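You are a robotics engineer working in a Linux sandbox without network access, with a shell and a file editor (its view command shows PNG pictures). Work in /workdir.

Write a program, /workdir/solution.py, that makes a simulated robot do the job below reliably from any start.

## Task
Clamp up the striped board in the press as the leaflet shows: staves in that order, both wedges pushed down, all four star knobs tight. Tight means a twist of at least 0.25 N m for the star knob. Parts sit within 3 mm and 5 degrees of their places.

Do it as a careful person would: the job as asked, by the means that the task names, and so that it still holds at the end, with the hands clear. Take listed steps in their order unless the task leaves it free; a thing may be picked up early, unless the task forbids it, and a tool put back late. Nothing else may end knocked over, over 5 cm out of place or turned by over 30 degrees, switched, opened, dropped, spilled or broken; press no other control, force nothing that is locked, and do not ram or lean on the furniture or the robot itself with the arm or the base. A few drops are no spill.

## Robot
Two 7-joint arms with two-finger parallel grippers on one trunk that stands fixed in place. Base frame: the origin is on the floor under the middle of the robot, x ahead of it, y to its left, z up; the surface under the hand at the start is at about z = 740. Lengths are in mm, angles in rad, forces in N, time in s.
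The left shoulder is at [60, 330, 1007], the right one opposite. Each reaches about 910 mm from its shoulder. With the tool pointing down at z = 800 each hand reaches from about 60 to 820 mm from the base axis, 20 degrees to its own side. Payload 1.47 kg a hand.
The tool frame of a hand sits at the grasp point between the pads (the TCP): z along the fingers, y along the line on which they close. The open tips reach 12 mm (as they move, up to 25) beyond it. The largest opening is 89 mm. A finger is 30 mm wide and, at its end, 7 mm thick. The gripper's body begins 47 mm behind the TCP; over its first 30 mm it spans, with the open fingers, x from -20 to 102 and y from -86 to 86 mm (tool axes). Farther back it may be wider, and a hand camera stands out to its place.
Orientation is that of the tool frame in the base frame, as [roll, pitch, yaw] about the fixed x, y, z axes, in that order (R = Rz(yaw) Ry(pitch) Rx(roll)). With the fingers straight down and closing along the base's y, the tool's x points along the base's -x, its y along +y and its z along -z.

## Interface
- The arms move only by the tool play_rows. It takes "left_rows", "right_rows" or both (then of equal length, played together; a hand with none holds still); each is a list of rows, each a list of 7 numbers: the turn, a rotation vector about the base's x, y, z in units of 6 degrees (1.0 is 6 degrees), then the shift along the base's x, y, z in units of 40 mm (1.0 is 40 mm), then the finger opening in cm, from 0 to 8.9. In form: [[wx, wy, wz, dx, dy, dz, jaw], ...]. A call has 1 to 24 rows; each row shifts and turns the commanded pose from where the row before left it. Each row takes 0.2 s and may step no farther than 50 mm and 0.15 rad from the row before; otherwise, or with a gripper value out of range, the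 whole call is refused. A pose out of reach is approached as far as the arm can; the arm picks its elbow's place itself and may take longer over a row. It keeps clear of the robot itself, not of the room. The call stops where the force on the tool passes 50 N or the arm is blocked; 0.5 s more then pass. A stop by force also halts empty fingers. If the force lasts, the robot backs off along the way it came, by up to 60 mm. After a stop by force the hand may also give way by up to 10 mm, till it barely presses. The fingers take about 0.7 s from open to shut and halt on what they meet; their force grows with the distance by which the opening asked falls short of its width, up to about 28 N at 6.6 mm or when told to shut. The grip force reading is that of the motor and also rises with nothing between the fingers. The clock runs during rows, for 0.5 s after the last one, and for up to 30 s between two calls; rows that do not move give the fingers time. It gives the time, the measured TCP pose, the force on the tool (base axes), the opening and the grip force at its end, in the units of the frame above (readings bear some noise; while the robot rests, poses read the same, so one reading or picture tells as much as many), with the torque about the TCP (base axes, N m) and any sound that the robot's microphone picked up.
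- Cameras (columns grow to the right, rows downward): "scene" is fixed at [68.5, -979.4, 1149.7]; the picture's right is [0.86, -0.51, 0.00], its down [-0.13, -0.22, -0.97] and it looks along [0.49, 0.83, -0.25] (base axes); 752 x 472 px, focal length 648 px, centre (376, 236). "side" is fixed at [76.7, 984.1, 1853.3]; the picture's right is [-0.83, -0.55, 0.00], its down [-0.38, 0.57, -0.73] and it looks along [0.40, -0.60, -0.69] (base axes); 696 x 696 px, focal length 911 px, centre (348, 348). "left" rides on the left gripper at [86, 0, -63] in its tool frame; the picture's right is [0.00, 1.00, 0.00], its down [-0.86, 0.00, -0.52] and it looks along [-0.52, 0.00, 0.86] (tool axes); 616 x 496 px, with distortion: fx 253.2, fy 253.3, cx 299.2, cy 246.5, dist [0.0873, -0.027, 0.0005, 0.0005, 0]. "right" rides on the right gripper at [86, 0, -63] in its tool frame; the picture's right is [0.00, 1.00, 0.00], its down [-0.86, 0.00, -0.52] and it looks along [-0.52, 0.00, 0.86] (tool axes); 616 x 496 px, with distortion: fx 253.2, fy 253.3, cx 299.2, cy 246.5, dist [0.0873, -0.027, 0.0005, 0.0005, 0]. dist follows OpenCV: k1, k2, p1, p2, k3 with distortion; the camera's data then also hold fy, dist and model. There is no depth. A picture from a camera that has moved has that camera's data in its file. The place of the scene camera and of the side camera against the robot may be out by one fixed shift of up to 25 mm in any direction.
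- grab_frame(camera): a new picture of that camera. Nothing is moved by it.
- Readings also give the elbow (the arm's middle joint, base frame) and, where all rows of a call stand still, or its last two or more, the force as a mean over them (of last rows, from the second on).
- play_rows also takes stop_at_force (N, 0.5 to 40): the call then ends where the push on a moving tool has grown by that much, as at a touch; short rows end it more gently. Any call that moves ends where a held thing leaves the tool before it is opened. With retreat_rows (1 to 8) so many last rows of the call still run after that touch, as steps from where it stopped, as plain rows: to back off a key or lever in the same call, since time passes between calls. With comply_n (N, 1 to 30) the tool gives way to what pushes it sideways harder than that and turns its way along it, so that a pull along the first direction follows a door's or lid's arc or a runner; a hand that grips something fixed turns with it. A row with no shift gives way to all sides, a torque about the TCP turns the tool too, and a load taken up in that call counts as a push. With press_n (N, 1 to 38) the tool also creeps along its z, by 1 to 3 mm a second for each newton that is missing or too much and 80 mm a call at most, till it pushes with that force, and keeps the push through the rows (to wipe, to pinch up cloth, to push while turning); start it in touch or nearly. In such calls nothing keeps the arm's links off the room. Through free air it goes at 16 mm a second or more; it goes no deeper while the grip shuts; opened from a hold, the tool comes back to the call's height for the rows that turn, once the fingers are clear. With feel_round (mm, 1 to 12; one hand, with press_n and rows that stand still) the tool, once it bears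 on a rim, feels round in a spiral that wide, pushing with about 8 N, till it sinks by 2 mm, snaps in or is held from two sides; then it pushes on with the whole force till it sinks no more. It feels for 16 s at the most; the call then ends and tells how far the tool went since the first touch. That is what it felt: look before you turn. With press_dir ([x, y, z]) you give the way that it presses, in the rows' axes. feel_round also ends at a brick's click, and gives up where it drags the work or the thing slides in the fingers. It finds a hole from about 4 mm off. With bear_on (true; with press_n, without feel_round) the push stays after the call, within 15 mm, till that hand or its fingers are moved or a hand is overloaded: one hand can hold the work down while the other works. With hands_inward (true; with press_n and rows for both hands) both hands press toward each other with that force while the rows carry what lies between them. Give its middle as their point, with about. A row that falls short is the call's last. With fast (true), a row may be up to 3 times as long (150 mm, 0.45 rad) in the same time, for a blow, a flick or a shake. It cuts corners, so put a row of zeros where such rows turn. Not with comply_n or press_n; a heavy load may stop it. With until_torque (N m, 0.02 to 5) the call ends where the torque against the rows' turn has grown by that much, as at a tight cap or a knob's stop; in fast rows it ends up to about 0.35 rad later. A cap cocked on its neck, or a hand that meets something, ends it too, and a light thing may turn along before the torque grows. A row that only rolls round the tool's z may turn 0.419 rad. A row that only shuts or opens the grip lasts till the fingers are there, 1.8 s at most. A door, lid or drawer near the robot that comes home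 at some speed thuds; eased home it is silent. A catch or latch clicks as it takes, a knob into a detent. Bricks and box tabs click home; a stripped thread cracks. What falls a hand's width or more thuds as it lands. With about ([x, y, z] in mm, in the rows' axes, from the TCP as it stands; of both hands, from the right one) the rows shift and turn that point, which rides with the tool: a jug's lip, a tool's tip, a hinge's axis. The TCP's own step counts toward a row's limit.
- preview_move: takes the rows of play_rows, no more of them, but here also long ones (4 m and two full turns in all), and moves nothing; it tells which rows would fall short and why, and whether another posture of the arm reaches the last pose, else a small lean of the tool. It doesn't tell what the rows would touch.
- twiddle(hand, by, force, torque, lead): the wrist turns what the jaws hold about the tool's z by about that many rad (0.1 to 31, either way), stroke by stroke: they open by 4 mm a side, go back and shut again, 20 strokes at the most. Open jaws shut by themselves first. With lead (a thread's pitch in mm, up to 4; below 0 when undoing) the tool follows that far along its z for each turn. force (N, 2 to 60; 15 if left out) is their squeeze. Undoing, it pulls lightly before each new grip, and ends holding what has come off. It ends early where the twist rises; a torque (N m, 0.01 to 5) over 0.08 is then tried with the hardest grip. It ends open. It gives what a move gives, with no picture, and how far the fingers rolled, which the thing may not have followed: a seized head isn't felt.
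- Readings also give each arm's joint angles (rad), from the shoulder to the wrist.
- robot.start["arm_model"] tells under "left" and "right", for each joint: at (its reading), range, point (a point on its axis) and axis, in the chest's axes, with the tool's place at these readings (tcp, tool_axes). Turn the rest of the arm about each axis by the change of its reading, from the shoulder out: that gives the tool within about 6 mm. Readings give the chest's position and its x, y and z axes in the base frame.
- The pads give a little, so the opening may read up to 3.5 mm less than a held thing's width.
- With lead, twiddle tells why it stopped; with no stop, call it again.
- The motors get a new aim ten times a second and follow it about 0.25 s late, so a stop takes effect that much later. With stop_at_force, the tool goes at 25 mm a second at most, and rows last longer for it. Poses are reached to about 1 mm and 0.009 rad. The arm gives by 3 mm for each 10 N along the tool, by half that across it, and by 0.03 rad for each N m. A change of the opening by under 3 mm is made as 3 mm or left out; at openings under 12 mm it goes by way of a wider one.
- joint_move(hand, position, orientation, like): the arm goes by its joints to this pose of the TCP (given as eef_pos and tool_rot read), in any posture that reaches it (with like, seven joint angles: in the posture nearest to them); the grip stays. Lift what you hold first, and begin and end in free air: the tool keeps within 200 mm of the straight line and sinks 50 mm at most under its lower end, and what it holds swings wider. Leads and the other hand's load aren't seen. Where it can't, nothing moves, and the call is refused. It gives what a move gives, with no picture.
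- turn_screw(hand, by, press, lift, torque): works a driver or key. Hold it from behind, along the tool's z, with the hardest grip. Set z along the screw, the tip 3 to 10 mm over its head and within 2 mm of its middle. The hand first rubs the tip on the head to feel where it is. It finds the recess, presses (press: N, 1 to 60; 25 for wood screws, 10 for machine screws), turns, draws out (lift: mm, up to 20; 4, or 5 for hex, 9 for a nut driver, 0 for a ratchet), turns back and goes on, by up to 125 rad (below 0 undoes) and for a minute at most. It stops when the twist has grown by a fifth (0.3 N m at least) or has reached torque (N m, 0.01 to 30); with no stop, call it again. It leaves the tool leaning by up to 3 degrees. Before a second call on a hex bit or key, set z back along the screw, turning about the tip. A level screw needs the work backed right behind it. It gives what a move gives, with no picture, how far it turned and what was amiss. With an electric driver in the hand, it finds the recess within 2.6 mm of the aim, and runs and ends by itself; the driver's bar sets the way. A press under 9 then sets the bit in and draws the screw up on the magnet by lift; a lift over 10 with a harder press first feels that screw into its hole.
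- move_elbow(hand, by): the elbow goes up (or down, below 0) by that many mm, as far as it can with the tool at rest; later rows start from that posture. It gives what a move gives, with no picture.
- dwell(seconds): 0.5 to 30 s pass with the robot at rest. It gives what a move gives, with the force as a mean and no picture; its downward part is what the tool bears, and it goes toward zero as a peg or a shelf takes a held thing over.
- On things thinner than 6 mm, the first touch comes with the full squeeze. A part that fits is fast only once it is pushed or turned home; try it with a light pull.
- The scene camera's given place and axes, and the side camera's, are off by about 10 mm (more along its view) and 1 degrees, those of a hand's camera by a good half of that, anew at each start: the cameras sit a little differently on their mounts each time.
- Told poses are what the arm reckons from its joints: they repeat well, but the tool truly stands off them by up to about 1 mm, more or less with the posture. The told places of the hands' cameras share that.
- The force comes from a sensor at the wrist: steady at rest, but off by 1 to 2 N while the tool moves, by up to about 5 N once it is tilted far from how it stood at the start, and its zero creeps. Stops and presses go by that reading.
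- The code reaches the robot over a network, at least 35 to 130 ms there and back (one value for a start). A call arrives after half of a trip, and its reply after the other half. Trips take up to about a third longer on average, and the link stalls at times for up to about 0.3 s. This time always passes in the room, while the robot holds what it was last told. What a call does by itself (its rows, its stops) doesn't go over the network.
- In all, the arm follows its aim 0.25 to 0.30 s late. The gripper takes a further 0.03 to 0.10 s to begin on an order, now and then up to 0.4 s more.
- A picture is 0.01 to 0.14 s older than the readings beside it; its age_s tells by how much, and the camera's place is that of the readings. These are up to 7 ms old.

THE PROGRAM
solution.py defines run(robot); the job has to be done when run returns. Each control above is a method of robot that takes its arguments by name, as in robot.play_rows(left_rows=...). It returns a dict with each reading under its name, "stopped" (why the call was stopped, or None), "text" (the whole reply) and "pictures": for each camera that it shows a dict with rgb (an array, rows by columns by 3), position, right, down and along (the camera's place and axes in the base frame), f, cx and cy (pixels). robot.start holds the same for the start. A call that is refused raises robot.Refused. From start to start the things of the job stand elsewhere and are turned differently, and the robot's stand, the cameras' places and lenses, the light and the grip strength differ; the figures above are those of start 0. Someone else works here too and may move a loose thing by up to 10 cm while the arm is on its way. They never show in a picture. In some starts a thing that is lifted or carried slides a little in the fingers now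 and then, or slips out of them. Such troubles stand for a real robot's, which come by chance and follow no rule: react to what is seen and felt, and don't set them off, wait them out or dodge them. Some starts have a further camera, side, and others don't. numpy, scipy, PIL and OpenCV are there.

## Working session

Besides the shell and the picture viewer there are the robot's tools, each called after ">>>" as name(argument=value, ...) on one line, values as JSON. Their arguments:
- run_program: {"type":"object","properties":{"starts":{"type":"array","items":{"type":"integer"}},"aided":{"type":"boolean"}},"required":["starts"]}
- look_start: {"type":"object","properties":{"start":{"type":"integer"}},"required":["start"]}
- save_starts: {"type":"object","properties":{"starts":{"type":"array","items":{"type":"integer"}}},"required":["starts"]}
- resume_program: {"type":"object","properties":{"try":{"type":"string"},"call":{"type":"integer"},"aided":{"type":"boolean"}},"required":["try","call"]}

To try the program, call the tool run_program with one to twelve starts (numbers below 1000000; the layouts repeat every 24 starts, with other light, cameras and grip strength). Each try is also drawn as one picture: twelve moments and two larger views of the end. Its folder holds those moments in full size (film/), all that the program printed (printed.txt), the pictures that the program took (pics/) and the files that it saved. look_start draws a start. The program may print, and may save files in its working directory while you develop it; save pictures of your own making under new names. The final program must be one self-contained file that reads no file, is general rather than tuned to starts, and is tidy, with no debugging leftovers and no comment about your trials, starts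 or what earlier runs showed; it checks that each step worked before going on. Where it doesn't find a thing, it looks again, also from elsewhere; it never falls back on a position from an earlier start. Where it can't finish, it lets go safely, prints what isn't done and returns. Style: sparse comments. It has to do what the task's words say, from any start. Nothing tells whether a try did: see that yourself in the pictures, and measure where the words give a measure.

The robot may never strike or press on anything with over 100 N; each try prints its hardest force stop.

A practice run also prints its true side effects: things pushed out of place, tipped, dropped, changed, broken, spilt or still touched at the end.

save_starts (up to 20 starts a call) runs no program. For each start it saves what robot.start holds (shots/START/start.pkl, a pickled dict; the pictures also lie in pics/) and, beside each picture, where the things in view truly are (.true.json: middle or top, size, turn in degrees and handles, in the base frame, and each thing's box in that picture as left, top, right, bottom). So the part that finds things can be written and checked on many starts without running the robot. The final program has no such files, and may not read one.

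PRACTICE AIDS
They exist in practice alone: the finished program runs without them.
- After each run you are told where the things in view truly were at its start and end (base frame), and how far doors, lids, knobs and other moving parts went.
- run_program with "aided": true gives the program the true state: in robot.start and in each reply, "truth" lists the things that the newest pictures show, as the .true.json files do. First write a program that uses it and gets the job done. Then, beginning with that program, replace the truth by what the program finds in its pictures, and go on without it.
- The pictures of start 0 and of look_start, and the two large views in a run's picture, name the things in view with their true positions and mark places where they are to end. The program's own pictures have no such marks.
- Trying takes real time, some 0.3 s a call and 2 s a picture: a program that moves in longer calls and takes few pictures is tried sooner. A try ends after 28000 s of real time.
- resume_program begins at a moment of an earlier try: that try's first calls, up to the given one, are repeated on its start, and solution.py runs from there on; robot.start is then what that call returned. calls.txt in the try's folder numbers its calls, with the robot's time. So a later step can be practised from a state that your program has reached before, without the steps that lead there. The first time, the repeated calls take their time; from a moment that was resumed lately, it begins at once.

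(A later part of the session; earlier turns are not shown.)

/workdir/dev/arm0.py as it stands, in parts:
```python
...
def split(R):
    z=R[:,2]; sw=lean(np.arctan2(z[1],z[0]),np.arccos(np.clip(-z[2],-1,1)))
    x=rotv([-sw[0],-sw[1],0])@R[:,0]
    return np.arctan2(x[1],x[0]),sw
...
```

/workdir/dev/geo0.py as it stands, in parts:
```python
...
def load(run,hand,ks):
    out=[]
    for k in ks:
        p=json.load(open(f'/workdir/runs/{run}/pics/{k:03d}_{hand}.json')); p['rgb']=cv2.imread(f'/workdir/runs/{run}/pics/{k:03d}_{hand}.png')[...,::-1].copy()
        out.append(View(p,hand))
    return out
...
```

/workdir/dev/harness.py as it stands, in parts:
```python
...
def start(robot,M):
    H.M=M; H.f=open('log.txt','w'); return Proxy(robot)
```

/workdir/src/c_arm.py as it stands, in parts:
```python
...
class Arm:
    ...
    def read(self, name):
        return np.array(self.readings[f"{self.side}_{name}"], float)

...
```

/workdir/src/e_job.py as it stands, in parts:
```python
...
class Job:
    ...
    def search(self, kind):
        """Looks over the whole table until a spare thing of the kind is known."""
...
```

```bash
cd /workdir; cat src/e_job.py | tail -n +401
```

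```text
        if merit > 0.4:
            self.held.pose, self.hold = fitted, inv(fitted) @ view.tool

    def way_to_put(self, goals):
        return best_put(self.active, self.held.kind, self.hold[None], np.array([self.width]), np.zeros(1), goals, self.others())

    def line_up(self, arm, goals, height):
        """Holds the thing a little above a goal and measures it against the press. Returns its pose at the goal."""
        for _ in range(4):
            best = self.way_to_put(goals)
            if best is None:
                raise Trouble(f"the {self.held.kind.name} cannot be set in its place as it is held")
            goal = best[2]
            hover = arm.within_reach(raised(goal @ self.hold, height))
            self.travel(arm, hover)
            view = arm.look()
            before = self.hold
            self.measure_hold(view)
            press, support, amount = refit(PRESS, self.press.pose, [view], self.others(self.press) + [self.held],
                                           sigma=(1, 1, 0, 0, 0, 0.4), reaches=(6, 4, 3, 2))
            note("local press", support, amount, inv(self.press.pose) @ press)
            note("view", view, self)
            if self.held.kind is KNOB:
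                goal = goal @ flat(0, 0, 0, heading((before @ inv(self.hold))[:3, 0]))
            shift, turn = difference(raised(goal @ self.hold, height), hover)
            if shift < 8 and turn < 0.06:
                near = norm((goal[:3, 3] - apply(press, (-90, 0, 0)))[:2]) < 160
                return press @ inv(self.press.pose) @ goal if near and support > 0.4 and amount > 30 else goal
        raise Trouble(f"the {self.held.kind.name} keeps sliding in the fingers")

    def lower(self, arm, pose, start, force, stride=2.0):
        """Lowers the held thing from a height above the pose onto it. Returns how far above it it stopped."""
        tool = pose @ self.hold
        arm.settle(raised(tool, start))
        self.check_hold(arm)
        arm.go(tool, stride=stride, stop_at_force=force)
        self.check_hold(arm)
        note("lower", arm.pose[:3, 3] - tool[:3, 3])
        return arm.pose[2, 3] - tool[2, 3]

    def release(self, arm, pose, play=5, height=35):
        arm.grip(self.width + play)
        self.held.pose, self.held = pose, None
        arm.rise(height)

    def set_down(self, arm, spots):
        """Sets the held thing on a spot or, if none suits its hold, back where it was."""
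        spots = spots + [(self.origin, 50)]
        pose = self.line_up(arm, [(raised(pose, rise), cost + rise) for pose, cost in spots for rise in (0, 3, 8)], 60)
        pose[2, 3] = min((spot for spot, _ in spots), key=lambda spot: difference(spot, pose)[0])[2, 3]
        self.move(arm, raised(pose @ self.hold, 30))
        self.lower(arm, raised(pose, -2), 26, 3, stride=2.5)
        self.release(arm, pose, 18, 50)

    def put_aside(self):
        spots = self.spots(self.held)[:80]
        self.set_down(self.active, spots if self.way_to_put(spots) else self.spots_as_it_lies(self.held))

    # ------------------------------------------------------------ steps

    def in_press(self, x, y, z, yaw=0.0):
        return self.press.pose @ flat(x, y, z, yaw)

    def off_place(self, thing, place):
        """How a thing lies against its place: shifts along the press's axes, and the turn."""
        return (thing.at - place[:3, 3]) @ self.press.pose[:3, :3], thing.kind.apart(thing.pose, place)[1]

    def found_at(self, kind, place, low, high, turn):
        """A spare thing that already lies about a place, within bounds along the press's axes, or None."""
        if not self.held:
            self.recover()
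            for thing in self.spare(kind):
                shift, angle = self.off_place(thing, place)
                if (low < shift).all() and (shift < high).all() and angle < turn:
                    return thing

    def confirm(self, thing, place, most=3.5, wrong=()):
        """Looks whether a thing sits in its place, and not in one of the wrong poses."""
        view, others = self.active.look(), self.others(thing)
        there, _ = judge(thing.kind, [place], [view], others, sigma=(0.3, 0.3, 0, 0, 0, 0.2), reaches=(4, 3, 2))
        merit, thing.pose = judge(thing.kind, [place, *wrong], [view], others, sigma=(3, 3, 3, 3, 3, 3))
        shift, turn = self.off_place(thing, place)
        note("confirm", thing.kind.name, there, merit, shift, turn)
        note("view", view, self)
        if there < max(merit - 0.08, 0.5) and (merit < 0.45 or norm(shift) > most or turn > 0.08):
            self.lose(thing)
            raise Trouble(f"the {thing.kind.name} is not in its place")
        thing.pose, thing.loose = place, False

    def lay_stave(self, kind):
        width = 2 * kind.half[1]
        place = self.in_press(-self.packed - width / 2, 0, BED + 11, pi / 2)
        stave = self.found_at(kind, place, (self.packed + width - 125, -5, -3.5), (4, 5, 3.5), 0.2)
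        if not stave:
            gaps = [gap for gap in (11, 13, 18, 28, 40, 55, 70, 85) if self.packed + gap + width < 159.5]
            goals = [(frame(p=-gap * self.press.pose[:3, 0]) @ place, gap / 40) for gap in gaps]
            arm = self.take(kind, goals)
            stave, pose = self.held, self.line_up(arm, goals, 36)
            for side in (0, 1.8, -1.8, 3.6, -3.6):
                if self.lower(arm, pose @ flat(side, 0, 0), 26 if side == 0 else 16, 3) < 6:
                    break
            else:
                arm.rise(25)
                raise Trouble("the stave came down on something")
            self.release(arm, pose, 3.5)
        self.push_home(stave, place)
        self.confirm(stave, place)
        self.packed += width

    def push_home(self, stave, place):
        """Pushes a stave along the bed until it lies against the fence or the stave before it."""
        half, others = stave.kind.half[1], self.others(stave)
        x0, x1 = (apply(inv(self.press.pose), T[:3, 3])[0] - half - 45 * abs(T[:3, 0] @ self.press.pose[:3, 0]) for T in (stave.pose, place))
        choices = []
        for arm in self.arms:
            for opening, opening_cost in ((60, 0), (0, 1.5)):
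                for tilt in TILTS[:7]:
                    tip = finger_reach(opening)
                    front, low = tip * np.sin(tilt) + 15 * np.cos(tilt), tip * np.cos(tilt) + 15 * np.sin(tilt)
                    start, end = (self.press.pose @ tool_pose(x - front, 0, BED + 3.5 + low, 0, tilt) for x in (x0 - 5, x1))
                    cost = strain(arm, end) + crowding([start], opening, others)[0] + 6 * tilt + opening_cost + 4 * (arm is not self.active)
                    choices.append((cost, arm, opening, start, end))
        cost, arm, opening, start, end = min(choices, key=lambda choice: choice[0])
        if not np.isfinite(cost):
            raise Trouble("the stave cannot be pushed home")
        self.use(arm)
        self.travel(arm, raised(start, 34), opening)
        self.descend(arm, start)
        ahead = self.press.pose[:3, 0]
        if not arm.go(frame(p=-4 * ahead) @ end, stride=5, stop_at_force=8):
            arm.touch(9 * ahead, 7)
        note("pushed", (end[:3, 3] - arm.pose[:3, 3]) @ ahead, arm.read("contact_force"))
        arm.go(frame(p=-4 * ahead) @ arm.pose)
        stave.pose = place
        arm.rise(60)

    def set_wedge(self, slot):
        place = self.in_press(-self.packed - 16, slot, BED + 25)
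        wedge = self.found_at(WEDGE, place, (-4, -3, -3), (3, 3, 10), 0.1)
        if wedge:
            wedge.pose, wedge.loose = place, False
            return
        arm = self.take(WEDGE, [(place, 0)])
        wedge, (ahead, across, up) = self.held, self.press.pose[:3, :3].T
        pose = self.line_up(arm, [(place, 0)], 36)
        # Between the slots there is room to feel for the last stave with the wedge's foot.
        self.move(arm, pose @ flat(-9, -slot, 36) @ self.hold)
        if arm.touch(-22 * up, 4, 4) or not arm.touch(20 * ahead, 4):
            arm.rise(25)
            raise Trouble("the wedge did not find the last stave")
        pose = pose @ flat((arm.pose @ inv(self.hold) - pose)[:3, 3] @ ahead, 0, 0)
        note("felt", inv(place) @ pose)
        self.move(arm, pose @ flat(-3, -slot, 32) @ self.hold, pose @ flat(-2, 0, 30) @ self.hold, stride=15)
        for side in (0, 1.2, -1.2, 2.4, -2.4):
            if self.lower(arm, pose @ flat(-1.5, side, 12), 15, 4, stride=1.5) < 3.5:
                break
            arm.rise(6)
        else:
            raise Trouble("the wedge did not go into its slot")
        arm.go(pose @ flat(0, side, -2) @ self.hold, stride=1.5, stop_at_force=8)
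        note("wedge", arm.pose[:3, 3] - (pose @ self.hold)[:3, 3])
        self.release(arm, place, 12, 55)
        self.travel(arm, self.aside(arm, wedge, place @ tool_pose(0, 0, 28)), 89)
        backwards = place @ flat(5, 0, 1, pi) @ turned(0, 0.2, 0)
        self.confirm(wedge, place, 6, [backwards])

    def press_down(self, wedge):
        choices = []
        for arm in self.arms:
            for tilt in TILTS[:5]:
                tool = wedge.pose @ fingertip((3 * (tilt == 0), 0, 25), 0, tilt)
                choices.append((strain(arm, tool) + 30 * tilt + 2 * (arm is not self.active), arm, tool))
        _, arm, tool = min(choices, key=lambda choice: choice[0])
        self.use(arm)
        self.travel(arm, raised(tool, 25), 0)
        arm.settle(raised(tool, 22))
        arm.go(raised(tool, -6), stride=2.5, stop_at_force=3)
        note("touch", arm.pose[2, 3] - tool[2, 3], arm.read("contact_force"))
        zero = arm.read("contact_force")[2]
        pressed = arm.go(raised(tool, -24), stride=1.1, stop_at_force=30) or arm.read("contact_force")[2] - zero > 18
        height = arm.pose[2, 3] - tool[2, 3]
        note("pressed", height, arm.read("contact_force"))
        arm.sync()
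        arm.rise(30)
        if not pressed or height > 3:
            raise Trouble("the wedge is not down")

    def lay_bar(self, y):
        place = self.in_press(BAR_X, y, BED + 33)
        bar, goals = self.found_at(BAR, place, (-3, -3, -3), (3, 3, 3), 0.09), [(place, 0)]
        if bar:
            bar.pose, bar.loose = place, False
            return
        arm = self.take(BAR, goals)
        bar = self.held
        pose = self.line_up(arm, goals, 50)
        for dx, dy in AROUND:
            if self.lower(arm, frame(p=(dx, dy, 0)) @ pose, 43, 4) < 7:
                break
            arm.go(raised(pose @ self.hold, 45), stride=5)
        else:
            raise Trouble("the bar did not go over the studs")
        self.release(arm, place, 12, 60)
        self.confirm(bar, place)

    def start_knob(self, stud):
        place = self.in_press(*stud, THREAD_TOP)
        knob = self.found_at(KNOB, place, (-2.5, -2.5, -10), (2.5, 2.5, 3), 0.2)
        if not knob:
            goals = [(self.in_press(*stud, STUD_TOP + 11), 0)]
            arm = self.take(KNOB, goals)
            knob, pose = self.held, self.line_up(arm, goals, 14)
            for dx, dy in AROUND:
                if self.lower(arm, frame(p=(dx, dy, -10)) @ pose, 15, 4, stride=1.2) < 6:
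                    break
            else:
                raise Trouble("the knob did not go onto its stud")
            note("started", inv(self.press.pose) @ knob.pose)
            self.release(arm, place, 12, 45)
            self.knob_height(knob)
        knob.pose = self.in_press(*stud, np.clip(knob.at[2] - TABLE, THREAD_SEAT, THREAD_TOP))
        knob.loose, self.knobs[stud] = False, knob

    def knob_height(self, knob):
        """Looks how high a knob sits on its stud."""
        view = self.active.look()
        guesses = [knob.pose @ flat(0, 0, 0, yaw) for yaw in rad(np.array((0, 15, 30, 45)))]
        merit, pose = judge(KNOB, guesses, [view], self.others(knob), sigma=(0.4, 0.4, 5, 0, 0, 20))
        note("knob", merit, inv(self.press.pose) @ pose, knob.at[2] - TABLE)
        note("view", view, self)
        if merit < 0.4:
            self.lose(knob)
            raise Trouble("the knob is not on its stud")
        return pose[2, 3] - TABLE

    def arc(self, knob):
        """The longest clockwise stroke round a knob: the arm, its first tool pose and the angle."""
        yaws, best = rad(np.arange(175, -176, -5)), (-np.inf,)
        for arm in self.arms:
            base = flat(*knob.at, arm.bearing(knob.pose))
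            for tilt in TILTS[:8]:
                hold = grasp(KNOB, np.array([0, 0, 1.0]), np.array([0, -1.0, 0]), tilt, 14 + 6 * np.sin(tilt))
                tools = np.array([base @ flat(0, 0, 0, yaw) @ hold for yaw in yaws])
                ok = arm.reaches(tools) & (clearance(tools, hand_shape(46), self.others(knob)) > 1.5)
                for a, b in np.flatnonzero(np.diff(np.r_[0, ok, 0])).reshape(-1, 2):
                    worth = np.log(b - a) - 1.5 * tilt + 0.2 * (arm is self.active)
                    best = max(best, (worth, arm, tools[a], yaws[a] - yaws[b - 1]), key=lambda choice: choice[0])
        if best[0] < 1:
            raise Trouble("there is no room to turn the knob")
        return best[1:]

    def stroke(self, arm, knob, span, torque):
        """Grips a knob and turns it by the span, or until it takes the torque. Returns the angle and the torque."""
        zero, start, yaw = arm.read("wrist_torque")[2], arm.target, arm.aim[3]
        arm.grip(0)
        if not 30 < arm.gap < 42:
            arm.grip(50)
            raise Trouble("the fingers did not close on the knob")
        angles = np.linspace(0, span, int(span / 0.27) + 2)[1:]
        path = [raised(swung(start, knob.at, -angle), -PITCH * angle / 2 / pi) for angle in angles]
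        free = knob.at[2] - TABLE - PITCH * span / 2 / pi > THREAD_SEAT + 0.5
        stopped = arm.go(*path, turn=0.3 if free else 0.1, fast=bool(free), until_torque=0.6 * torque + 0.1 * free)
        twist = arm.read("wrist_torque")[2] - zero
        for _ in range(20 if stopped else 0):
            if twist > torque or yaw - arm.aim[3] > span:
                break
            arm.go(swung(arm.target, knob.at, -0.035))
            twist = arm.read("wrist_torque")[2] - zero
        angle = yaw - arm.aim[3]
        arm.grip(50)
        return angle, twist

    def screw(self, stud, torque, height=THREAD_SEAT - 4):
        """Turns a knob clockwise until it takes the torque or is down to the height."""
        if self.knobs[stud] not in self.things:
            self.start_knob(stud)
        knob = self.knobs[stud]
        arm, tool, span = self.arc(knob)
        note("arc", arm.side, span, tool)
        self.use(arm)
        self.travel(arm, raised(tool, 40), 50)
        self.descend(arm, tool)
        while True:
            left = (knob.at[2] - TABLE - height) / PITCH * 2 * pi
            angle, twist = self.stroke(arm, knob, min(span, max(left, 0.3)), torque)
            tool, knob.pose = (raised(T, -PITCH * angle / 2 / pi) for T in (tool, knob.pose))
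            note("stroke", angle, twist, knob.at[2] - TABLE)
            if twist > torque or left - angle < 0.3:
                break
            arm.go(*[swung(tool, knob.at, -a) for a in np.linspace(angle, 0, int(angle / 0.38) + 2)[1:]], turn=0.42, fast=True)
            arm.sync()
            arm.go(tool)
        arm.rise(45)
        if twist < torque or knob.at[2] - TABLE > THREAD_SEAT + 1.5:  # else it took the torque where its thread ends
            seen = self.knob_height(knob)
            if seen > THREAD_TOP - 2 or (twist < torque and height < THREAD_SEAT):
                knob.pose[2, 3] = TABLE + np.clip(seen - 1, THREAD_SEAT, THREAD_TOP)
                raise Trouble("the knob did not go down its thread")
        knob.pose[2, 3] = TABLE + max(height, THREAD_SEAT)

    def steps(self):
        yield "find the press and the parts", self.survey
        for n, name in enumerate(ORDER):
            yield f"lay stave {n + 1} ({name})", partial(self.lay_stave, STAVES[name])
        for slot in SLOTS:
            yield "set a wedge", partial(self.set_wedge, slot)
        yield "push the wedges down", lambda: [self.press_down(t) for t in self.things * 2 if t.kind is WEDGE]
        for y in BAR_Y:
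            yield "lay a bar", partial(self.lay_bar, y)
        for y in BAR_Y:
            # One knob alone would lever the bar up, so both come down before either is tightened.
            back, front = ((x, y) for x in STUD_X)
            yield "put on a front knob", partial(self.start_knob, front)
            yield "run it down", partial(self.screw, front, SNUG, THREAD_SEAT + 1.1)
            yield "put on a back knob", partial(self.start_knob, back)
            yield "run it down", partial(self.screw, back, SNUG)
            yield "tighten the front knob", partial(self.screw, front, TIGHT)
            yield "tighten the back knob", partial(self.screw, back, TIGHT)
        yield "clear the hands", lambda: self.park(self.active)

    def let_go(self):
        """Sets down whatever is held and takes the hand away."""
        arm = self.active
        if self.held:
            with suppress(*self.troubles):
                self.put_aside()
        with suppress(*self.troubles):
            if self.held:
                arm.touch((0, 0, TABLE - self.held.at[2]), 3, 5)
                self.release(arm, self.held.pose, 12, 60)
            if arm:
                self.park(arm)

    def attempt(self, name, step):
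        for _ in range(7):
            try:
                step()
                return True
            except self.troubles as trouble:
                print(f"{name}: {trouble}")
        return False


def run(robot):
    job = Job(robot)
    steps = list(job.steps())
    for n, (name, step) in enumerate(steps):
        if not job.attempt(name, step):
            job.let_go()
            print("Not done:", "; ".join(name for name, _ in steps[n:]))
            return
    print("The board is clamped up.")
```

```bash
cd /workdir; cat dev/t_plan.py; cat dev/main_dev.py; cat dev/load.py; cat lg.sh sm.sh; ls runs | tail -20
```

```text
from load import *
import plans
H.f=None
def layout(s):
    job=M.Job(Fake); px=780 if s==14 else 730; py=plans.PY[s]
    job.press=Thing(PRESS,flat(px,py,TABLE)); job.things=[job.press,Thing(LEAFLET,flat(px+85,py,TABLE))]; job.table=(GRID_X>245)&(abs(GRID_Y-py)<650)&(GRID_X<1070)
    K={'wal':STAVES['walnut'],'ash':STAVES['ash'],'pad':STAVES['padauk'],'blu':BAR,'yel':WEDGE,'sta':KNOB}
    for t in plans.things(s):
        k=K.get(t['name'][:3])
        if k and abs(t['centre'][1])<760:
            a=rad(t['yaw'])+(pi/2 if k is WEDGE or (k is not KNOB and t['size'][1]>t['size'][0]) else 0); job.things.append(Thing(k,flat(*t['centre'],a)))
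    L=job.things[1]; L.pose=flat(px+125,py,TABLE)
    while min(clearance([raised(t.pose,20)],t.kind.shape,[L])[0] for t in job.things[2:] if t.at[1]>py)<15 and L.at[1]>py-120: L.pose[1,3]-=10
    kn=job.spare(KNOB); c=np.mean([t.at for t in kn],0); d=min((t.at-kn[0].at for t in kn[1:]),key=norm); a=wrap(heading(d),pi/2)
    job.things.append(Thing(HOLDER,flat(c[0],c[1],750,a)@flat(-47,0,0)))
    return job
if __name__=='__main__':
  for s in map(int,sys.argv[1:]):
    job=layout(s); print('L',s,len(job.things))
    def do(kind,goals,place):
        for i in range(4):
            t0=time.time(); p=job.choose(job.spare(kind),goals) if job.spare(kind) else None
            if not p and kind is WEDGE and job.spare(kind):
                p=cheapest(map(job.lifting_out,job.spare(kind))); print('   LIFT',p and p.thing.pose[:2,3],p and np.degrees(heading(p.thing.pose[:3,0])).round(),p and p.width)
            if p:
                job.active=p.arm; t=p.thing
                if not p.final or p.cost>9: print('  ',kind.name,p.arm.side,p.final,'%.1f'%p.cost,fmt(p.tool),p.opening,'' if p.final else fmt(p.goals[0][0])[:14],'%.1fs'%(time.time()-t0))
                break
            w,q=job.room_plans(job.spare(kind)); ways=[w] if w else []
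            if q: print('   MOVE',q.thing.kind.name,q.thing.at,'%.1fs'%(time.time()-t0)); q.thing.pose=q.goals[0][0]; continue
            if not ways:
                print('  ',kind.name,'NONE',[t.at for t in job.spare(kind)])
                if not job.spare(kind): return
                t=job.spare(kind)[0]; break
            c,arm,t,st,op,sh=min(ways,key=lambda w:w[0]); print('   DRAG',kind.name,'%.1f'%c,t.at[:2],fmt(st),op,sh[:2],'%.1fs'%(time.time()-t0)); t.pose=frame(p=sh)@t.pose
        t.pose=place; t.loose=False; return t
    for n in M.ORDER:
        kind=M.STAVES[n]; w=2*kind.half[1]
        goals=[(job.in_press(-job.packed-g-w/2,0,29,pi/2),g/40) for g in (11,13,18,28,40,55,70,85) if job.packed+g+w<159.5]
        do(kind,goals,job.in_press(-job.packed-w/2,0,29,pi/2)); job.packed+=w
    for s in M.SLOTS: P=job.in_press(-162,s,43); do(M.WEDGE,[(P,0)],P)
    for s in M.BAR_Y: P=job.in_press(-83,s,51); do(M.BAR,[(P,0)],P)
    out=[]
    for x,y in ((-181,-95),(15,-95),(-181,95),(15,95)):
        P=job.in_press(x,y,88); t=do(M.KNOB,[(P,0)],job.in_press(x,y,74))
        if t: a,T,sp=job.arc(t); out.append('%s %.0f t%.0f'%(a.side[0],np.degrees(sp),np.degrees(np.arccos(-T[2,2]))))
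    print('   arcs',out)
import sys; sys.path[:0]=['/workdir/src','/workdir/dev']
from harness import *
import e_job as M
RESUME=None; LAST=99; SKIP=(); DROP=0; SEED=0; H.J=False
def run(robot):
    global N; N=int(os.getcwd().split('start')[-1])
    job=H.job=M.Job(start(robot,M)); k0=restore(job,RESUME) if RESUME else 0
    rng=np.random.default_rng(int(abs(robot.start['left_eef_pos'][0]*10+robot.start['right_eef_pos'][1]*100))+SEED)
    for k,(name,step) in enumerate(job.steps()):
        drop,where=rng.random(),min(rng.random()*1.3,1)
        if k<k0 or k>LAST or any(s in name for s in SKIP): continue
        if k: save(job,k)
        H.limit=H.n+450; H.drop=where if (drop<DROP if not callable(DROP) else DROP(k,name)) else None
        for attempt in range(7):
            note('STEP',k,name)
            try: step(); break
            except (M.Trouble,robot.Refused) as e:
                note('TROUBLE',str(e)); print(k,str(e)[:50],end='; ')
            except Exception: note('EXC',traceback.format_exc()); print('failed in',k,name); return
        else: return
    note('DONE'); print('done')
from off import *
from harness import *
import e_job as M
from e_job import *
H.M=M
class Fake:
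    Refused=KeyError
    start=pickle.load(open('/workdir/shots/0/start.pkl','rb'))
def rundir(run): return sorted(glob.glob(f'/workdir/runs/{run}*'))[0] if '/' not in run else run
def world(run,k):
    job=M.Job(Fake); restore(job,f'{rundir(run)}/state{k:02d}.pkl'); return job
def view(run,n,job):
    d=rundir(run); p,r,truth=pickle.load(open(f'{d}/g{n:04d}.pkl','rb')); p['rgb']=cv2.imread(f'{d}/g{n:04d}.png')[...,::-1].copy()
    h=min(('left','right'),key=lambda h:norm(np.array(p['position'])-r[h+'_eef_pos']))
    v=View(p,getattr(job,h).eye,frame(Rotation.from_euler('xyz',r[h+'_tool_rot']).as_matrix(),r[h+'_eef_pos']+getattr(job,h).bias),r[h+'_finger_gap']); v.truth=truth; v.hand=h; v.rgb=p['rgb']; return v
def shots(run): return sorted(int(f[-8:-4]) for f in glob.glob(rundir(run)+'/g*.pkl'))
#!/bin/bash
# usage: lg.sh run from to
awk -v a=$2 -v b=$3 '$1+0>=a && $1+0<=b' /workdir/runs/$1/log.txt | grep -v -e ' grab ' -e ' view ' | sed -e "s/stopped in row \([0-9]*\) ([a-z]* hand): the/STOP\1/" -e "s/force on the tool changed by as much as was asked/force/" -e "s/; the commanded pose is now the measured one//" -e "s/stop_at_force/saf/" -e 's/  */ /g' | cut -c1-190
#!/bin/bash
# usage: sm.sh runprefix width lines : events of each run
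for d in /workdir/runs/$1*; do echo "== $(basename $d) $(tail -1 $d/log.txt | cut -c1-40)"; grep -e TROUBLE -e ' EXC' -e Error -e ' located' -e ' drag ' $d/log.txt | grep -v 'slipped out' | sed 's/  */ /g' | cut -c1-${2:-130} | head -${3:-12}; done
023_start175
023_start178
023_start181
023_start182
023_start183
023_start185
023_start187
023_start191
024_start230
024_start231
024_start232
024_start233
024_start234
024_start235
024_start236
024_start237
024_start238
024_start239
024_start240
024_start241
```

```bash
cd /workdir; python - <<'E'
import pickle,numpy as np
s=pickle.load(open('shots/0/start.pkl','rb'))
m=s['arm_model']['right']
for k,v in m.items(): print(k,np.round(v,3).tolist())
E
grep -n -e ' plan ' runs/024_start236/log.txt | tail -8 | cut -c1-230; grep -n -e 'STEP 21' runs/024_start236/log.txt
```

```text
at [-0.398, 0.137, -0.336, 1.744, 0.045, 1.268, 2.397]
range [[-3.054, 3.054], [-2.025, 2.059], [-3.054, 3.054], [-0.052, 3.159], [-3.054, 3.054], [-1.658, 3.107], [-3.054, 3.054]]
point [[60.0, -330.0, 0.0], [60.0, -330.0, 0.0], [96.9, -345.5, 290.3], [135.4, -380.4, 283.5], [395.4, -614.9, 255.5], [395.4, -614.9, 255.5], [451.2, -666.6, 158.6]]
axis [[0.0, 0.0, 1.0], [0.387, 0.922, 0.0], [0.126, -0.053, 0.991], [0.666, 0.744, -0.045], [0.702, -0.647, -0.298], [0.677, 0.736, -0.002], [-0.001, -0.002, -1.0]]
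872: 521  908.8 plan right bar True 2.39 <661.9 -78.9 751.0 | 0.0 0.0 3.4> <684.9 -77.6 769.9 y3.4 t4.0> 44.00 <647.2 4.7 791.0 | 0.0 0.0 -0.0>
912: 545  951.1 plan left bar True 2.00 <430.0 60.0 751.0 y90.0 t0.0> <430.0 36.0 768.9 y-90.0 t0.0> 52.00 <647.3 194.7 791.0 | 0.0 0.0 -0.0>
922: 550  964.1 plan left bar True 1.20 <430.2 38.3 751.0 y89.8 t0.0> <430.1 14.3 768.9 y-90.2 t0.0> 52.00 <647.3 194.7 791.0 | 0.0 0.0 -0.0>
956: 569  992.9 plan right knob True 0.25 <745.5 -303.0 771.0 | 0.0 0.0 14.0> <745.5 -303.0 788.2 y44.0 t0.0> 58.00 <549.2 4.8 828.0 | 0.0 0.0 -0.0>
1064: 639 1126.0 plan right knob True 2.32 <725.7 -369.1 771.0 | 0.0 0.0 13.0> <724.2 -373.9 791.9 y73.0 t20.0> 58.00 <745.2 4.7 828.0 | 0.0 0.0 -0.0>
1295: 813 1414.3 plan right knob True 0.86 <678.4 -281.7 771.0 | 0.0 0.0 13.2> <678.2 -283.7 790.0 y83.2 t8.0> 58.00 <549.3 194.8 828.0 | 0.0 0.0 -0.0>
1397: 879 1550.4 plan right knob True 7.69 <658.4 -348.9 771.0 | 0.0 0.0 13.5> <652.2 -348.2 790.2 y-6.5 t55.0> 58.00 <745.3 194.7 828.0 | 0.0 0.0 -0.0>
1462: 919 1633.8 plan left knob True 1.07 <430.3 61.2 751.3 | 0.0 0.0 140.1> <430.8 62.0 769.5 y-119.9 t4.0> 58.00 <745.3 194.7 828.0 | 0.0 0.0 -0.0>
1396: 879 1550.4 STEP 21 put on a back knob
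1425: 896 1587.2 STEP 21 put on a back knobTraceback (most recent call last):
  File "<stdin>", line 4, in <module>
    return _wrapfunc(a, 'round', decimals=decimals, out=out)
    return _wrapit(obj, method, *args, **kwds)
    result = getattr(arr, method)(*args, **kwds)
numpy._core._exceptions._UFuncOutputCastingError: Cannot cast ufunc 'multiply' output from dtype('float64') to dtype('bool') with casting rule 'same_kind'
```

```bash
cd /workdir; cat dev/harness.py | head -80
```

```text
import sys,os,glob,pickle,builtins,time,json,traceback,cv2,numpy as np
from scipy.spatial.transform import Rotation
import warnings; warnings.filterwarnings('ignore',message='Gimbal')
np.set_printoptions(precision=1,suppress=True,linewidth=220)
class H: drop=None; job=None; limit=1e9; J=False; f=None; t=0; n=0; truth={}; nview=0; M=None
def fmt(a):
    if isinstance(a,np.ndarray) and a.shape==(4,4):
        if a[2,2]<-0.2 and a[2,3]>700:
            y,s=H.M.yaw_and_swing(a); return '<%.1f %.1f %.1f y%.1f t%.1f>'%(*a[:3,3],np.degrees(y),np.degrees(np.linalg.norm(s)))
        return '<%.1f %.1f %.1f | %.1f %.1f %.1f>'%(*a[:3,3],*Rotation.from_matrix(a[:3,:3]).as_euler('xyz',degrees=True))
    if isinstance(a,(float,np.floating)): return '%.2f'%a
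    return str(a)
def note(tag,*a):
    if H.f is None: return
    if tag=='view':
        v,job=a; im=cv2.resize(v.image.clip(0,255).astype(np.uint8)[...,::-1],None,fx=1.5,fy=1.5,interpolation=cv2.INTER_CUBIC)
        for t in job.things:
            X,uv,_,_=H.M.edge_points(t.kind.shape,v,np.linalg.inv(v.pose)@t.pose,[o for o in job.things if o is not t])
            for p in uv: cv2.circle(im,(int(((p[0]+.5)*1.5-.5)*16),int(((p[1]+.5)*1.5-.5)*16)),12,(255,0,255),-1,cv2.LINE_AA,4)
        cv2.imwrite('v%04d.jpg'%H.n,im); a=('v%04d.jpg'%H.n,)
    print('%4d %6.1f'%(H.n,H.t),tag,*map(fmt,a),file=H.f,flush=True)
builtins.note=note
class Proxy:
    def __init__(s,r): s.r=r; s.start=r.start; s.Refused=r.Refused
    def __getattr__(s,name):
        def call(**kw):
            if H.n>H.limit: raise RuntimeError('step too long')
            key=[k for k in kw if 'rows' in k]
            if H.drop is not None and name=='play_rows' and H.job.held and len(kw[key[0]])>=6 and 'stop_at_force' not in kw:
                rows=kw[key[0]]; k=int(H.drop*len(rows)); H.drop=None
                k=min(k,22); rows=[r[:6]+[8.9 if i>=k else r[6]] for i,r in enumerate((rows+[[0]*7]*2)[:k+2])]
                note('FORCED DROP',k); s.r.play_rows(**{key[0]:rows}); H.n+=1
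                r=dict(call(**{key[0]:[[0]*7]})); r['stopped']='held thing left the tool'; return r
            r=getattr(s.r,name)(**kw); H.n+=1; H.t=r.get('time_s',H.t)
            for t in r.get('truth') or []: pass
            if name=='grab_frame':
                H.truth=r.get('truth') or []; print('%4d %6.1f   . grab'%(H.n,H.t),kw['camera'],file=H.f,flush=True)
                p=r['pictures'][kw['camera']]; pickle.dump(({k:v for k,v in p.items() if k!='rgb'},H.last,H.truth),open('g%04d.pkl'%H.n,'wb')); cv2.imwrite('g%04d.png'%H.n,p['rgb'][...,::-1])
            else:
                H.last={k:v for k,v in r.items() if k not in('pictures','text','truth')}
                h='left' if 'left_rows' in kw or kw.get('hand')=='left' else 'right'; T=np.eye(4); T[:3,:3]=Rotation.from_euler('xyz',r[h+'_tool_rot']).as_matrix(); T[:3,3]=r[h+'_eef_pos']
                extra=[l for l in r['text'].split('\n') if any(w in l for w in('sound','heard','short','microphone'))]
                print('%4d %6.1f   .'%(H.n,H.t),h[0],len(kw.get(h+'_rows',[])),fmt(T),'F',np.array(r[h+'_contact_force']),'T %.2f %.2f %.2f'%tuple(r[h+'_wrist_torque']),'g',r[h+'_finger_gap'],'J'+','.join('%.1f'%q for q in r[h+'_joint angles']) if H.J else '',{k:v for k,v in kw.items() if 'rows' not in k} or '',r['stopped'] or '',*extra,file=H.f,flush=True)
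            return r
        return call
def save(job,k):
    names={t.kind:t.kind.name for t in job.things}
    pickle.dump(dict(things=[(t.kind.name,t.pose,t.loose) for t in job.things],table=job.table,packed=job.packed,knobs={s:job.things.index(t) for s,t in job.knobs.items()},eyes=[vars(a.eye) for a in (job.left,job.right)],aims=[(a.aim,a.opening) for a in (job.left,job.right)],bias=[a.bias for a in (job.left,job.right)],active=job.active and job.active.side,n=H.n,k=k),open('state%02d.pkl'%k,'wb'))
def restore(job,path):
    M=H.M; s=pickle.load(open(path,'rb')); K={k.name:k for k in [*M.STOCK,M.HOLDER,M.PRESS,M.LEAFLET]}
    for n,p,l in s['things']: job.things.append(M.Thing(K[n],p)); job.things[-1].loose=l
    job.press=job.things[0]; job.table=s['table']; job.packed=s['packed']; job.knobs={k:job.things[i] for k,i in s.get('knobs',{}).items()}; H.n=s['n']
    for a,e,(aim,o) in zip(job.arms,s['eyes'],s['aims']): vars(a.eye).update(e); a.aim=aim; a.opening=o
    for a,b in zip(job.arms,s.get('bias',[])): a.bias=b
    job.active={'left':job.left,'right':job.right}.get(s['active']); return s['k']
def start(robot,M):
    H.M=M; H.f=open('log.txt','w'); return Proxy(robot)
```

```bash
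cd /workdir; cat > dev/t_tilt.py <<'E'
import glob,re,numpy as np,collections
def q6(x,y,z,yaw,tilt,side):
    sh=np.array([60,330 if side=='left' else -330,1007.]); t=np.radians(tilt); a=np.radians(yaw)
    zz=np.array([np.sin(t)*np.cos(a),np.sin(t)*np.sin(a),-np.cos(t)]); o=np.array([x,y,z])-sh
    w=o-246.8*zz; p=w-(w@zz)*zz; w=w-76*p/np.linalg.norm(p); d=np.linalg.norm(w)
    f=np.arcsin(-w[2]/d)+np.arccos(np.clip((351.3**2+d*d-297.7**2)/(2*351.3*d),-1,1))+0.222
    b=w[:2]/np.linalg.norm(w[:2]); return np.arctan2(-zz[2],zz[:2]@b)-f
st=collections.defaultdict(lambda:[0,0])
for d in sorted(glob.glob('runs/0[12]*/log.txt')):
    if int(d[5:8])<15: continue
    L=open(d).read().split('\n'); cur=None; worst=9
    for l in L+['0 0 STEP']:
        m=re.search(r' travel (\w+) .*<([-\d.]+) ([-\d.]+) ([-\d.]+) y([-\d.]+) t([-\d.]+)>',l)
        if m:
            q=q6(*map(float,m.groups()[1:]),m[1])
            if q<worst: worst=q; cur=l
        if 'TROUBLE' in l or ' STEP' in l:
            bad='fell short' in l or 'no way' in l or 'Refused' in l
            if worst<9:
                k=round(np.floor(worst/0.2)*0.2,1); st[k][0]+=1; st[k][1]+=bad
                if bad: print(d[5:17],'%.2f'%worst,cur[:110])
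            worst=9
for k in sorted(st): print(k,st[k])
E
python dev/t_tilt.py; grep -c "'like'" runs/0[12]*/log.txt | grep -v ':0'
```

```text
017_start58/ -0.10  402  606.1 travel left 970.00 0 <898.3 337.4 856.7 y3.8 t55.0>
017_start58/ -0.10  405  612.4 travel left 939.10 0 <898.3 337.4 856.7 y3.8 t55.0>
017_start58/ -0.10  407  618.7 travel left 930.70 0 <898.3 337.4 856.7 y3.8 t55.0>
017_start58/ -0.10  409  625.1 travel left 921.10 0 <898.3 337.4 856.7 y3.8 t55.0>
017_start58/ -0.10  411  631.7 travel left 916.60 0 <898.3 337.4 856.7 y3.8 t55.0>
017_start58/ -0.10  413  638.1 travel left 909.80 0 <898.3 337.4 856.7 y3.8 t55.0>
017_start58/ -0.10  415  644.5 travel left 907.20 0 <898.3 337.4 856.7 y3.8 t55.0>
019_start130 1.05  324  478.8 travel right 872.20 0 <570.7 42.5 857.5 y-0.0 t0.0>
023_start178 1.05  355  567.6 travel right 865.32 0 <572.0 42.0 857.5 y-0.1 t0.0>
024_start236 -0.69  881 1558.2 travel right 1000.00 0 <623.7 -344.9 872.2 y-6.5 t55.0>
024_start240 -0.66  845 1487.7 travel right 1000.00 0 <638.9 -304.4 872.2 y7.4 t55.0>
-1.0 [15, 0]
-0.8 [6, 2]
-0.6 [11, 0]
-0.4 [10, 0]
-0.2 [25, 7]
0.0 [26, 0]
0.2 [43, 0]
0.4 [186, 0]
0.6 [193, 0]
0.8 [392, 0]
1.0 [252, 2]
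1.2 [78, 0]
1.4 [6, 0]
runs/019_start129/log.txt:3
runs/019_start130/log.txt:2
runs/019_start140/log.txt:1
runs/022_start149/log.txt:1
runs/022_start159/log.txt:1
runs/023_start178/log.txt:1
runs/023_start181/log.txt:1
runs/023_start182/log.txt:2
runs/023_start187/log.txt:2
runs/024_start236/log.txt:3
runs/024_start240/log.txt:1
```

```bash
cd /workdir; ./lg.sh 024_start236 879 920 | cut -c1-230 | head -70
```

```text
 879 1550.4 knob 0.85 <-181.3 95.2 73.9 | 0.0 0.0 -13.3> 73.80
 879 1550.4 STEP 21 put on a back knob
 879 1550.4 plan right knob True 7.69 <658.4 -348.9 771.0 | 0.0 0.0 13.5> <652.2 -348.2 790.2 y-6.5 t55.0> 58.00 <745.3 194.7 828.0 | 0.0 0.0 -0.0>
 879 1550.4 travel left 1000.00 0 <410.0 609.9 1000.0 y34.4 t0.0>
 880 1556.7 . l 24 <428.1 554.5 999.5 y12.4 t0.3> F [-1.4 -1.2 -0.6] T 0.17 -0.18 -0.01 g 88.7 
 881 1558.2 . l 4 <409.5 609.1 999.1 y34.2 t0.3> F [-1.2 -1.5 -0.3] T 0.20 -0.17 0.00 g 88.7 
 881 1558.2 travel right 1000.00 0 <623.7 -344.9 872.2 y-6.5 t55.0>
 882 1562.2 . r 14 <623.3 -344.8 872.3 y-7.0 t55.1> F [ 0.7 1. -0.9] T -0.08 -0.07 -0.13 g 88.3 
 883 1563.2 . r 1 <623.5 -344.8 872.5 y-6.9 t55.1> F [ 0.6 1.2 -0.5] T -0.10 -0.06 -0.14 g 88.3 
 884 1563.2 update holder 0.80 <655.9 -312.1 750.0 | 0.0 0.0 163.1> [-0.4 -0.7 0. ]
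 884 1563.2 update knob 0.86 <657.2 -349.0 771.0 | 0.0 0.0 12.7> [-1.3 -0.1 0. ]
 885 1565.0 . r 2 <650.3 -348.5 840.8 y-7.0 t55.1> F [0.6 1.2 0. ] T -0.09 0.02 -0.14 g 57.6 
 886 1566.2 . r 2 <650.0 -348.3 824.9 y-7.0 t55.1> F [ 0.6 1.2 -0.3] T -0.10 -0.03 -0.14 g 57.6 
 887 1567.1 . r 1 <650.8 -348.3 824.5 y-6.4 t55.1> F [ 0.7 1.5 -0.3] T -0.12 -0.02 -0.18 g 57.6 
 887 1567.1 settle [0.2 0.3 0.3] [ 0.1 0. -0.2]
 888 1569.3 . r 7 <650.8 -348.7 789.6 y-6.5 t55.1> F [ 0.5 1.3 -0.5] T -0.10 -0.06 -0.16 g 57.6 {'saf': 6} 
 889 1571.3 . r 1 <650.8 -348.6 789.5 y-6.4 t55.1> F [ 0.7 1.3 -0.5] T -0.10 -0.05 -0.15 g 36.9 
 889 1571.3 gap 36.90 38.00
 890 1572.7 . r 3 <650.5 -348.5 819.8 y-6.4 t55.1> F [ 1. 1. -0.9] T -0.07 -0.04 -0.11 g 36.9 
 890 1572.7 travel right 860.50 0.15 <740.7 190.7 860.5 y40.8 t55.1>
 891 1573.9 . r 2 <650.3 -348.1 860.5 y-6.4 t55.1> F [ 0.6 1.2 -0.7] T -0.09 -0.06 -0.14 g 36.9 
 892 1575.3 . r 0 <650.7 -348.7 859.8 y-6.4 t55.1> F [ 0.8 1.5 -0.5] T -0.11 -0.01 -0.18 g 36.9 {'hand': 'right', 'by': 300} 
 893 1579.7 . r 20 <690.9 153.4 860.7 y40.9 t55.1> F [ 0.8 1.5 -0.7] T -0.09 0.00 -0.09 g 36.9 right hand out of reach, approached as far as the arm can: row 18 (row 18: joint 3 at its end (
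 894 1580.7 . r 2 <692.6 154.1 860.5 y40.8 t55.1> F [ 0.9 1.2 -0.8] T -0.06 -0.02 -0.05 g 36.9 right hand out of reach, approached as far as the arm can: row 1 (row 1: joint 3 at its end (1 
 894 1580.7 travel right 1000.00 0 <410.0 -610.1 1000.0 y-34.4 t0.0>
 895 1581.7 . r 5 <692.7 153.9 866.5 y40.9 t55.6> F [ 1. 0.9 -0.3] T -0.07 0.03 -0.02 g 36.9 right hand out of reach, approached as far as the arm can: row 1 (row 1: joint 3 at its end (1 is
 896 1587.2 . r 22 <409.1 -610.4 1001.1 y-34.3 t0.4> F [ 0.2 1. -0.1] T -0.14 0.04 -0.01 g 36.9 
 896 1587.2 TROUBLE it found no way there; nothing moved
 896 1587.2 STEP 21 put on a back knob
 896 1587.2 travel right 1000.00 0 <427.0 54.6 829.5 y60.8 t55.1>
 897 1588.7 . r 0 <409.2 -610.3 1001.2 y-34.3 t0.4> F [0.2 1. 0. ] T -0.14 0.04 -0.01 g 36.9 {'hand': 'right', 'by': 300} 
 898 1594.0 . r 23 <426.8 53.6 829.2 y60.9 t55.2> F [ 1.2 1.1 -0.7] T -0.05 0.04 0.03 g 36.9 
 899 1595.0 . r 1 <426.5 53.7 829.5 y60.8 t55.2> F [ 1.2 1.3 -0.5] T -0.08 0.05 0.02 g 36.9 
 900 1595.0 hold 0.70 <0.3 -0.1 -0.0 | 0.0 0.0 -2.4> 0.78 <-0.2 -0.1 2.2 | 0.3 0.9 0.0> 
 900 1595.0 local press 0.76 287.31 <0.1 -1.7 0.0 | 0.0 0.0 -0.1>
 901 1596.5 . r 1 <427.5 53.6 799.8 y60.8 t55.2> F [ 1.2 1.1 -0.9] T -0.03 0.03 0.03 g 36.9 
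 902 1597.5 . r 1 <426.4 53.6 793.8 y60.8 t55.2> F [ 0.8 0.9 -0.5] T -0.05 0.03 0.00 g 36.9 
 902 1597.5 settle [-0.2 -0.5 0.3] [-0.1 0.2 0.2]
 903 1600.8 . r 11 <426.3 54.3 769.6 y60.9 t55.2> F [0.9 1.2 0.1] T -0.04 0.00 -0.01 g 36.9 {'saf': 3} STOP11 force; the commanded pose now lies on the row's line, as far along as the tool g
 903 1600.8 lower [-0.3 0.2 2.1]
 904 1602.4 . r 1 <426.3 54.3 769.6 y60.9 t55.2> F [ 0.8 1.1 -0.5] T -0.05 0.00 -0.02 g 54.3 
 905 1603.8 . r 3 <426.8 53.5 819.4 y60.8 t55.2> F [ 0.7 1. -0.3] T -0.06 0.00 -0.02 g 54.3 
 905 1603.8 dropped knob <430.0 60.0 751.0 | 0.0 0.0 77.6>
 905 1603.8 travel right 1000.00 0 <410.0 -610.1 1000.0 y-34.4 t0.0>
 906 1606.0 . r 7 <426.8 53.7 1000.1 y60.8 t55.2> F [ 0.9 1.2 -0.6] T -0.04 0.01 0.00 g 54.3 
 907 1607.3 . r 0 <426.4 53.7 1000.3 y60.9 t55.2> F [ 1.1 0.8 -0.5] T -0.03 0.03 0.02 g 54.3 {'hand': 'right', 'by': 300} 
 908 1611.9 . r 18 <410.0 -610.8 999.8 y-34.5 t0.1> F [0.7 0.5 0. ] T -0.07 0.11 -0.02 g 88.3 
 909 1616.8 . r 0 <410.2 -610.5 999.6 y-34.4 t0.1> F [ 0.5 0.8 -0.2] T -0.12 0.08 -0.01 g 88.3 {'hand': 'right', 'position': [409.7229089665715, -610.4260190058266, 1000.0], 'like': [-0.6747
 909 1616.8 travel right 999.60 0 <402.5 31.0 910.0 y116.5 t15.0>
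 910 1622.5 . r 24 <401.1 30.3 940.8 y116.7 t14.9> F [1.1 0.9 0.5] T -0.14 0.15 0.02 g 88.3 
 911 1623.6 . r 1 <401.6 30.1 909.9 y116.6 t14.9> F [ 0.7 0.3 -0.2] T -0.04 0.11 0.01 g 88.3 
 912 1624.6 . r 1 <401.2 29.8 910.4 y116.6 t14.9> F [0.7 0.6 0. ] T -0.08 0.11 0.01 g 88.3 
 913 1624.6 travel right 910.00 0 <402.5 31.0 910.0 y46.5 t15.0>
 914 1628.2 . r 12 <400.9 30.4 910.4 y46.8 t14.9> F [0.7 0.7 0. ] T -0.09 0.09 -0.02 g 88.3 
 915 1629.2 . r 1 <401.1 30.4 910.4 y46.8 t14.9> F [ 0.5 0.7 -0.1] T -0.09 0.07 -0.02 g 88.3 
 916 1629.2 travel right 910.00 0 <402.5 31.0 910.0 y-23.5 t15.0>
 917 1632.7 . r 12 <401.3 30.5 910.0 y-23.3 t14.8> F [ 0.5 0.7 -0.1] T -0.09 0.05 -0.03 g 88.3 
 918 1633.8 . r 1 <401.3 30.4 910.1 y-23.2 t14.8> F [0.4 0.7 0. ] T -0.08 0.06 -0.03 g 88.3 
 919 1633.8 located knob 0.75 <430.3 61.2 751.3 | 0.0 0.0 140.1>
 919 1633.8 plan left knob True 1.07 <430.3 61.2 751.3 | 0.0 0.0 140.1> <430.8 62.0 769.5 y-119.9 t4.0> 58.00 <745.3 194.7 828.0 | 0.0 0.0 -0.0>
 919 1633.8 travel right 1000.00 0 <410.0 -610.1 1000.0 y-34.4 t0.0>
 920 1644.8 . r 21 <408.2 -611.3 1000.5 y-34.3 t0.3> F [0.6 0.5 0.3] T -0.05 0.11 -0.02 g 88.3 
 920 1644.8 travel left 1000.00 0 <432.0 64.1 866.4 y-119.9 t4.0>
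```

```bash
cd /workdir; cp -r src tmp/src_bak6; grep -n "def ramp" -A3 src/a_geo.py; cd dev; time (timeout 560 python t_plan.py $(seq 0 11) > ../tmp/plan_a.txt 2>&1 & timeout 560 python t_plan.py $(seq 12 23) > ../tmp/plan_b.txt 2>&1; wait); cat ../tmp/plan_a.txt ../tmp/plan_b.txt | grep -v arcs | cut -c1-120 | head -90
```

```text
98:def ramp(x, zero, one):
99-    return np.clip((x - zero) / (one - zero), 0, 1)
100-
101-
L 0 18
   DRAG ash 5.3 [863. 462.] <892.9 462.5 773.2 y1.0 t50.0> 40 [-140.    -2.4] 14.2s
L 1 18
   LIFT [ 914. -245.] -119.0 39.712812921102035
   wedge right False 25.5 <906.3 -245.1 786.0 y1.0 t40.0> 60.0 <430.0 60.0 76 0.2s
L 2 18
L 3 18
   DRAG ash 7.9 [886. 529.] <874.9 526.3 788.3 y13.5 t55.0> 0 [-185.5  -41.1] 14.1s
   LIFT [ 868. -259.] 97.0 35.681404360396996
   wedge right False 16.6 <866.1 -259.6 786.3 y17.0 t40.0> 56.0 <430.0 60.0 76 0.4s
   LIFT [ 862. -166.] 128.0 35.681404360396996
   wedge right False 20.7 <860.7 -167.5 786.3 y48.0 t40.0> 56.0 <430.0 60.0 76 0.2s
L 4 18
   DRAG ash 1.1 [780. 416.] <810.6 423.6 774.2 y14.0 t20.0> 40 [-29.1  -7.3] 10.9s
   wedge right False 13.7 <837.0 -257.9 796.8 y-46.0 t40.0> 46.0 <430.0 90.0 76 0.2s
L 5 18
   DRAG ash 4.6 [793. 372.] <800.7 372.4 789.7 y3.3 t16.0> 0 [-45.7  77.5] 9.1s
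L 6 18
   DRAG ash 2.3 [809. 313.] <839.6 310.3 774.5 y-5.0 t25.0> 40 [-89.7   7.8] 11.9s
   wedge right False 11.7 <835.2 -234.1 797.0 y-34.0 t35.0> 46.0 <430.0 -60.0 7 0.2s
L 7 18
   DRAG ash 4.4 [857. 372.] <885.4 379.1 773.9 y14.0 t45.0> 40 [-135.8  -33.9] 12.1s
   wedge right False 7.3 <547.0 -432.0 793.0 y-19.0 t0.0> 46.0 <430.0 30.0 76 0.2s
L 8 18
L 9 18
   ash left False 26.4 <860.7 395.0 778.4 y-48.0 t50.0> 52.0 <340.0 0.0 751 1.1s
   wedge right False 7.3 <679.0 -213.0 793.0 y18.0 t0.0> 46.0 <430.0 30.0 76 0.2s
L 10 18
   DRAG walnut 8.7 [900. 337.] <925.3 338.8 772.3 y4.0 t55.0> 40 [-139.7   -9.8] 9.5s
   walnut left True 9.2 <760.2 329.5 781.2 y-86.0 t20.0> 40.0  0.2s
L 11 18
L 12 18
   DRAG walnut 5.1 [622. 154.] <622.0 154.0 786.5 y12.6 t0.0> 0 [-139.9   -4.9] 9.8s
L 13 18
   DRAG ash 2.6 [821. 435.] <850.9 432.9 774.7 y-4.0 t30.0> 40 [-89.8   6.3] 16.3s
   DRAG bar 15.8 [ 850. -305.] <848.2 -305.1 790.7 y1.8 t35.0> 0 [  -6.6 -189.9] 10.9s
   DRAG bar 4.4 [ 843.4 -494.9] <872.6 -495.9 773.9 y-2.0 t45.0> 40 [-139.9    4.9] 11.2s
L 14 18
   wedge right False 14.7 <889.5 -261.0 796.8 y25.0 t40.0> 46.0 <370.0 90.0 76 0.2s
L 15 18
   MOVE ash [752. 380. 751.] 9.5s
   DRAG padauk 2.3 [814. 381.] <837.7 381.0 774.5 y-0.0 t25.0> 40 [-90.   0.] 13.4s
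   LIFT [ 841. -369.] -115.0 33.49726748528319
   wedge right False 14.6 <839.5 -370.5 786.5 y45.0 t40.0> 54.0 <430.0 60.0 76 0.2s
L 16 18
   walnut right True 9.0 <615.8 -485.2 781.2 y5.0 t20.0> 40.0  0.2s
   LIFT [ 812. -168.] -102.0 35.681404360396975
   wedge right False 14.5 <811.4 -168.0 786.0 y-2.0 t20.0> 56.0 <370.0 30.0 76 0.2s
L 17 18
   DRAG ash 4.8 [843. 421.] <846.2 421.4 790.5 y6.6 t25.0> 0 [-89.  -13.3] 11.2s
L 18 18
   walnut right True 9.0 <534.8 -405.8 781.2 y-6.0 t20.0> 40.0  0.2s
   wedge right False 10.6 <843.9 -278.2 797.1 y-25.0 t30.0> 46.0 <430.0 90.0 76 0.2s
   LIFT [ 879. -206.] 93.0 35.68140436039698
   wedge right False 16.9 <877.1 -206.4 786.3 y13.0 t40.0> 56.0 <430.0 90.0 76 0.2s
L 19 18
   DRAG ash 6.4 [878. 474.] <871.4 472.8 789.9 y10.0 t45.0> 0 [-133.5  -42.1] 11.6s
L 20 18
   DRAG ash 2.6 [815. 466.] <841.5 480.1 774.7 y28.0 t30.0> 40 [-79.5 -42.3] 14.2s
L 21 18
L 22 18
L 23 18
   DRAG ash 4.3 [838. 470.] <866.4 462.9 773.9 y-14.0 t45.0> 40 [-87.3  21.8] 13.2s
real	3m1.592s
user	5m23.822s
sys	0m0.231s
```

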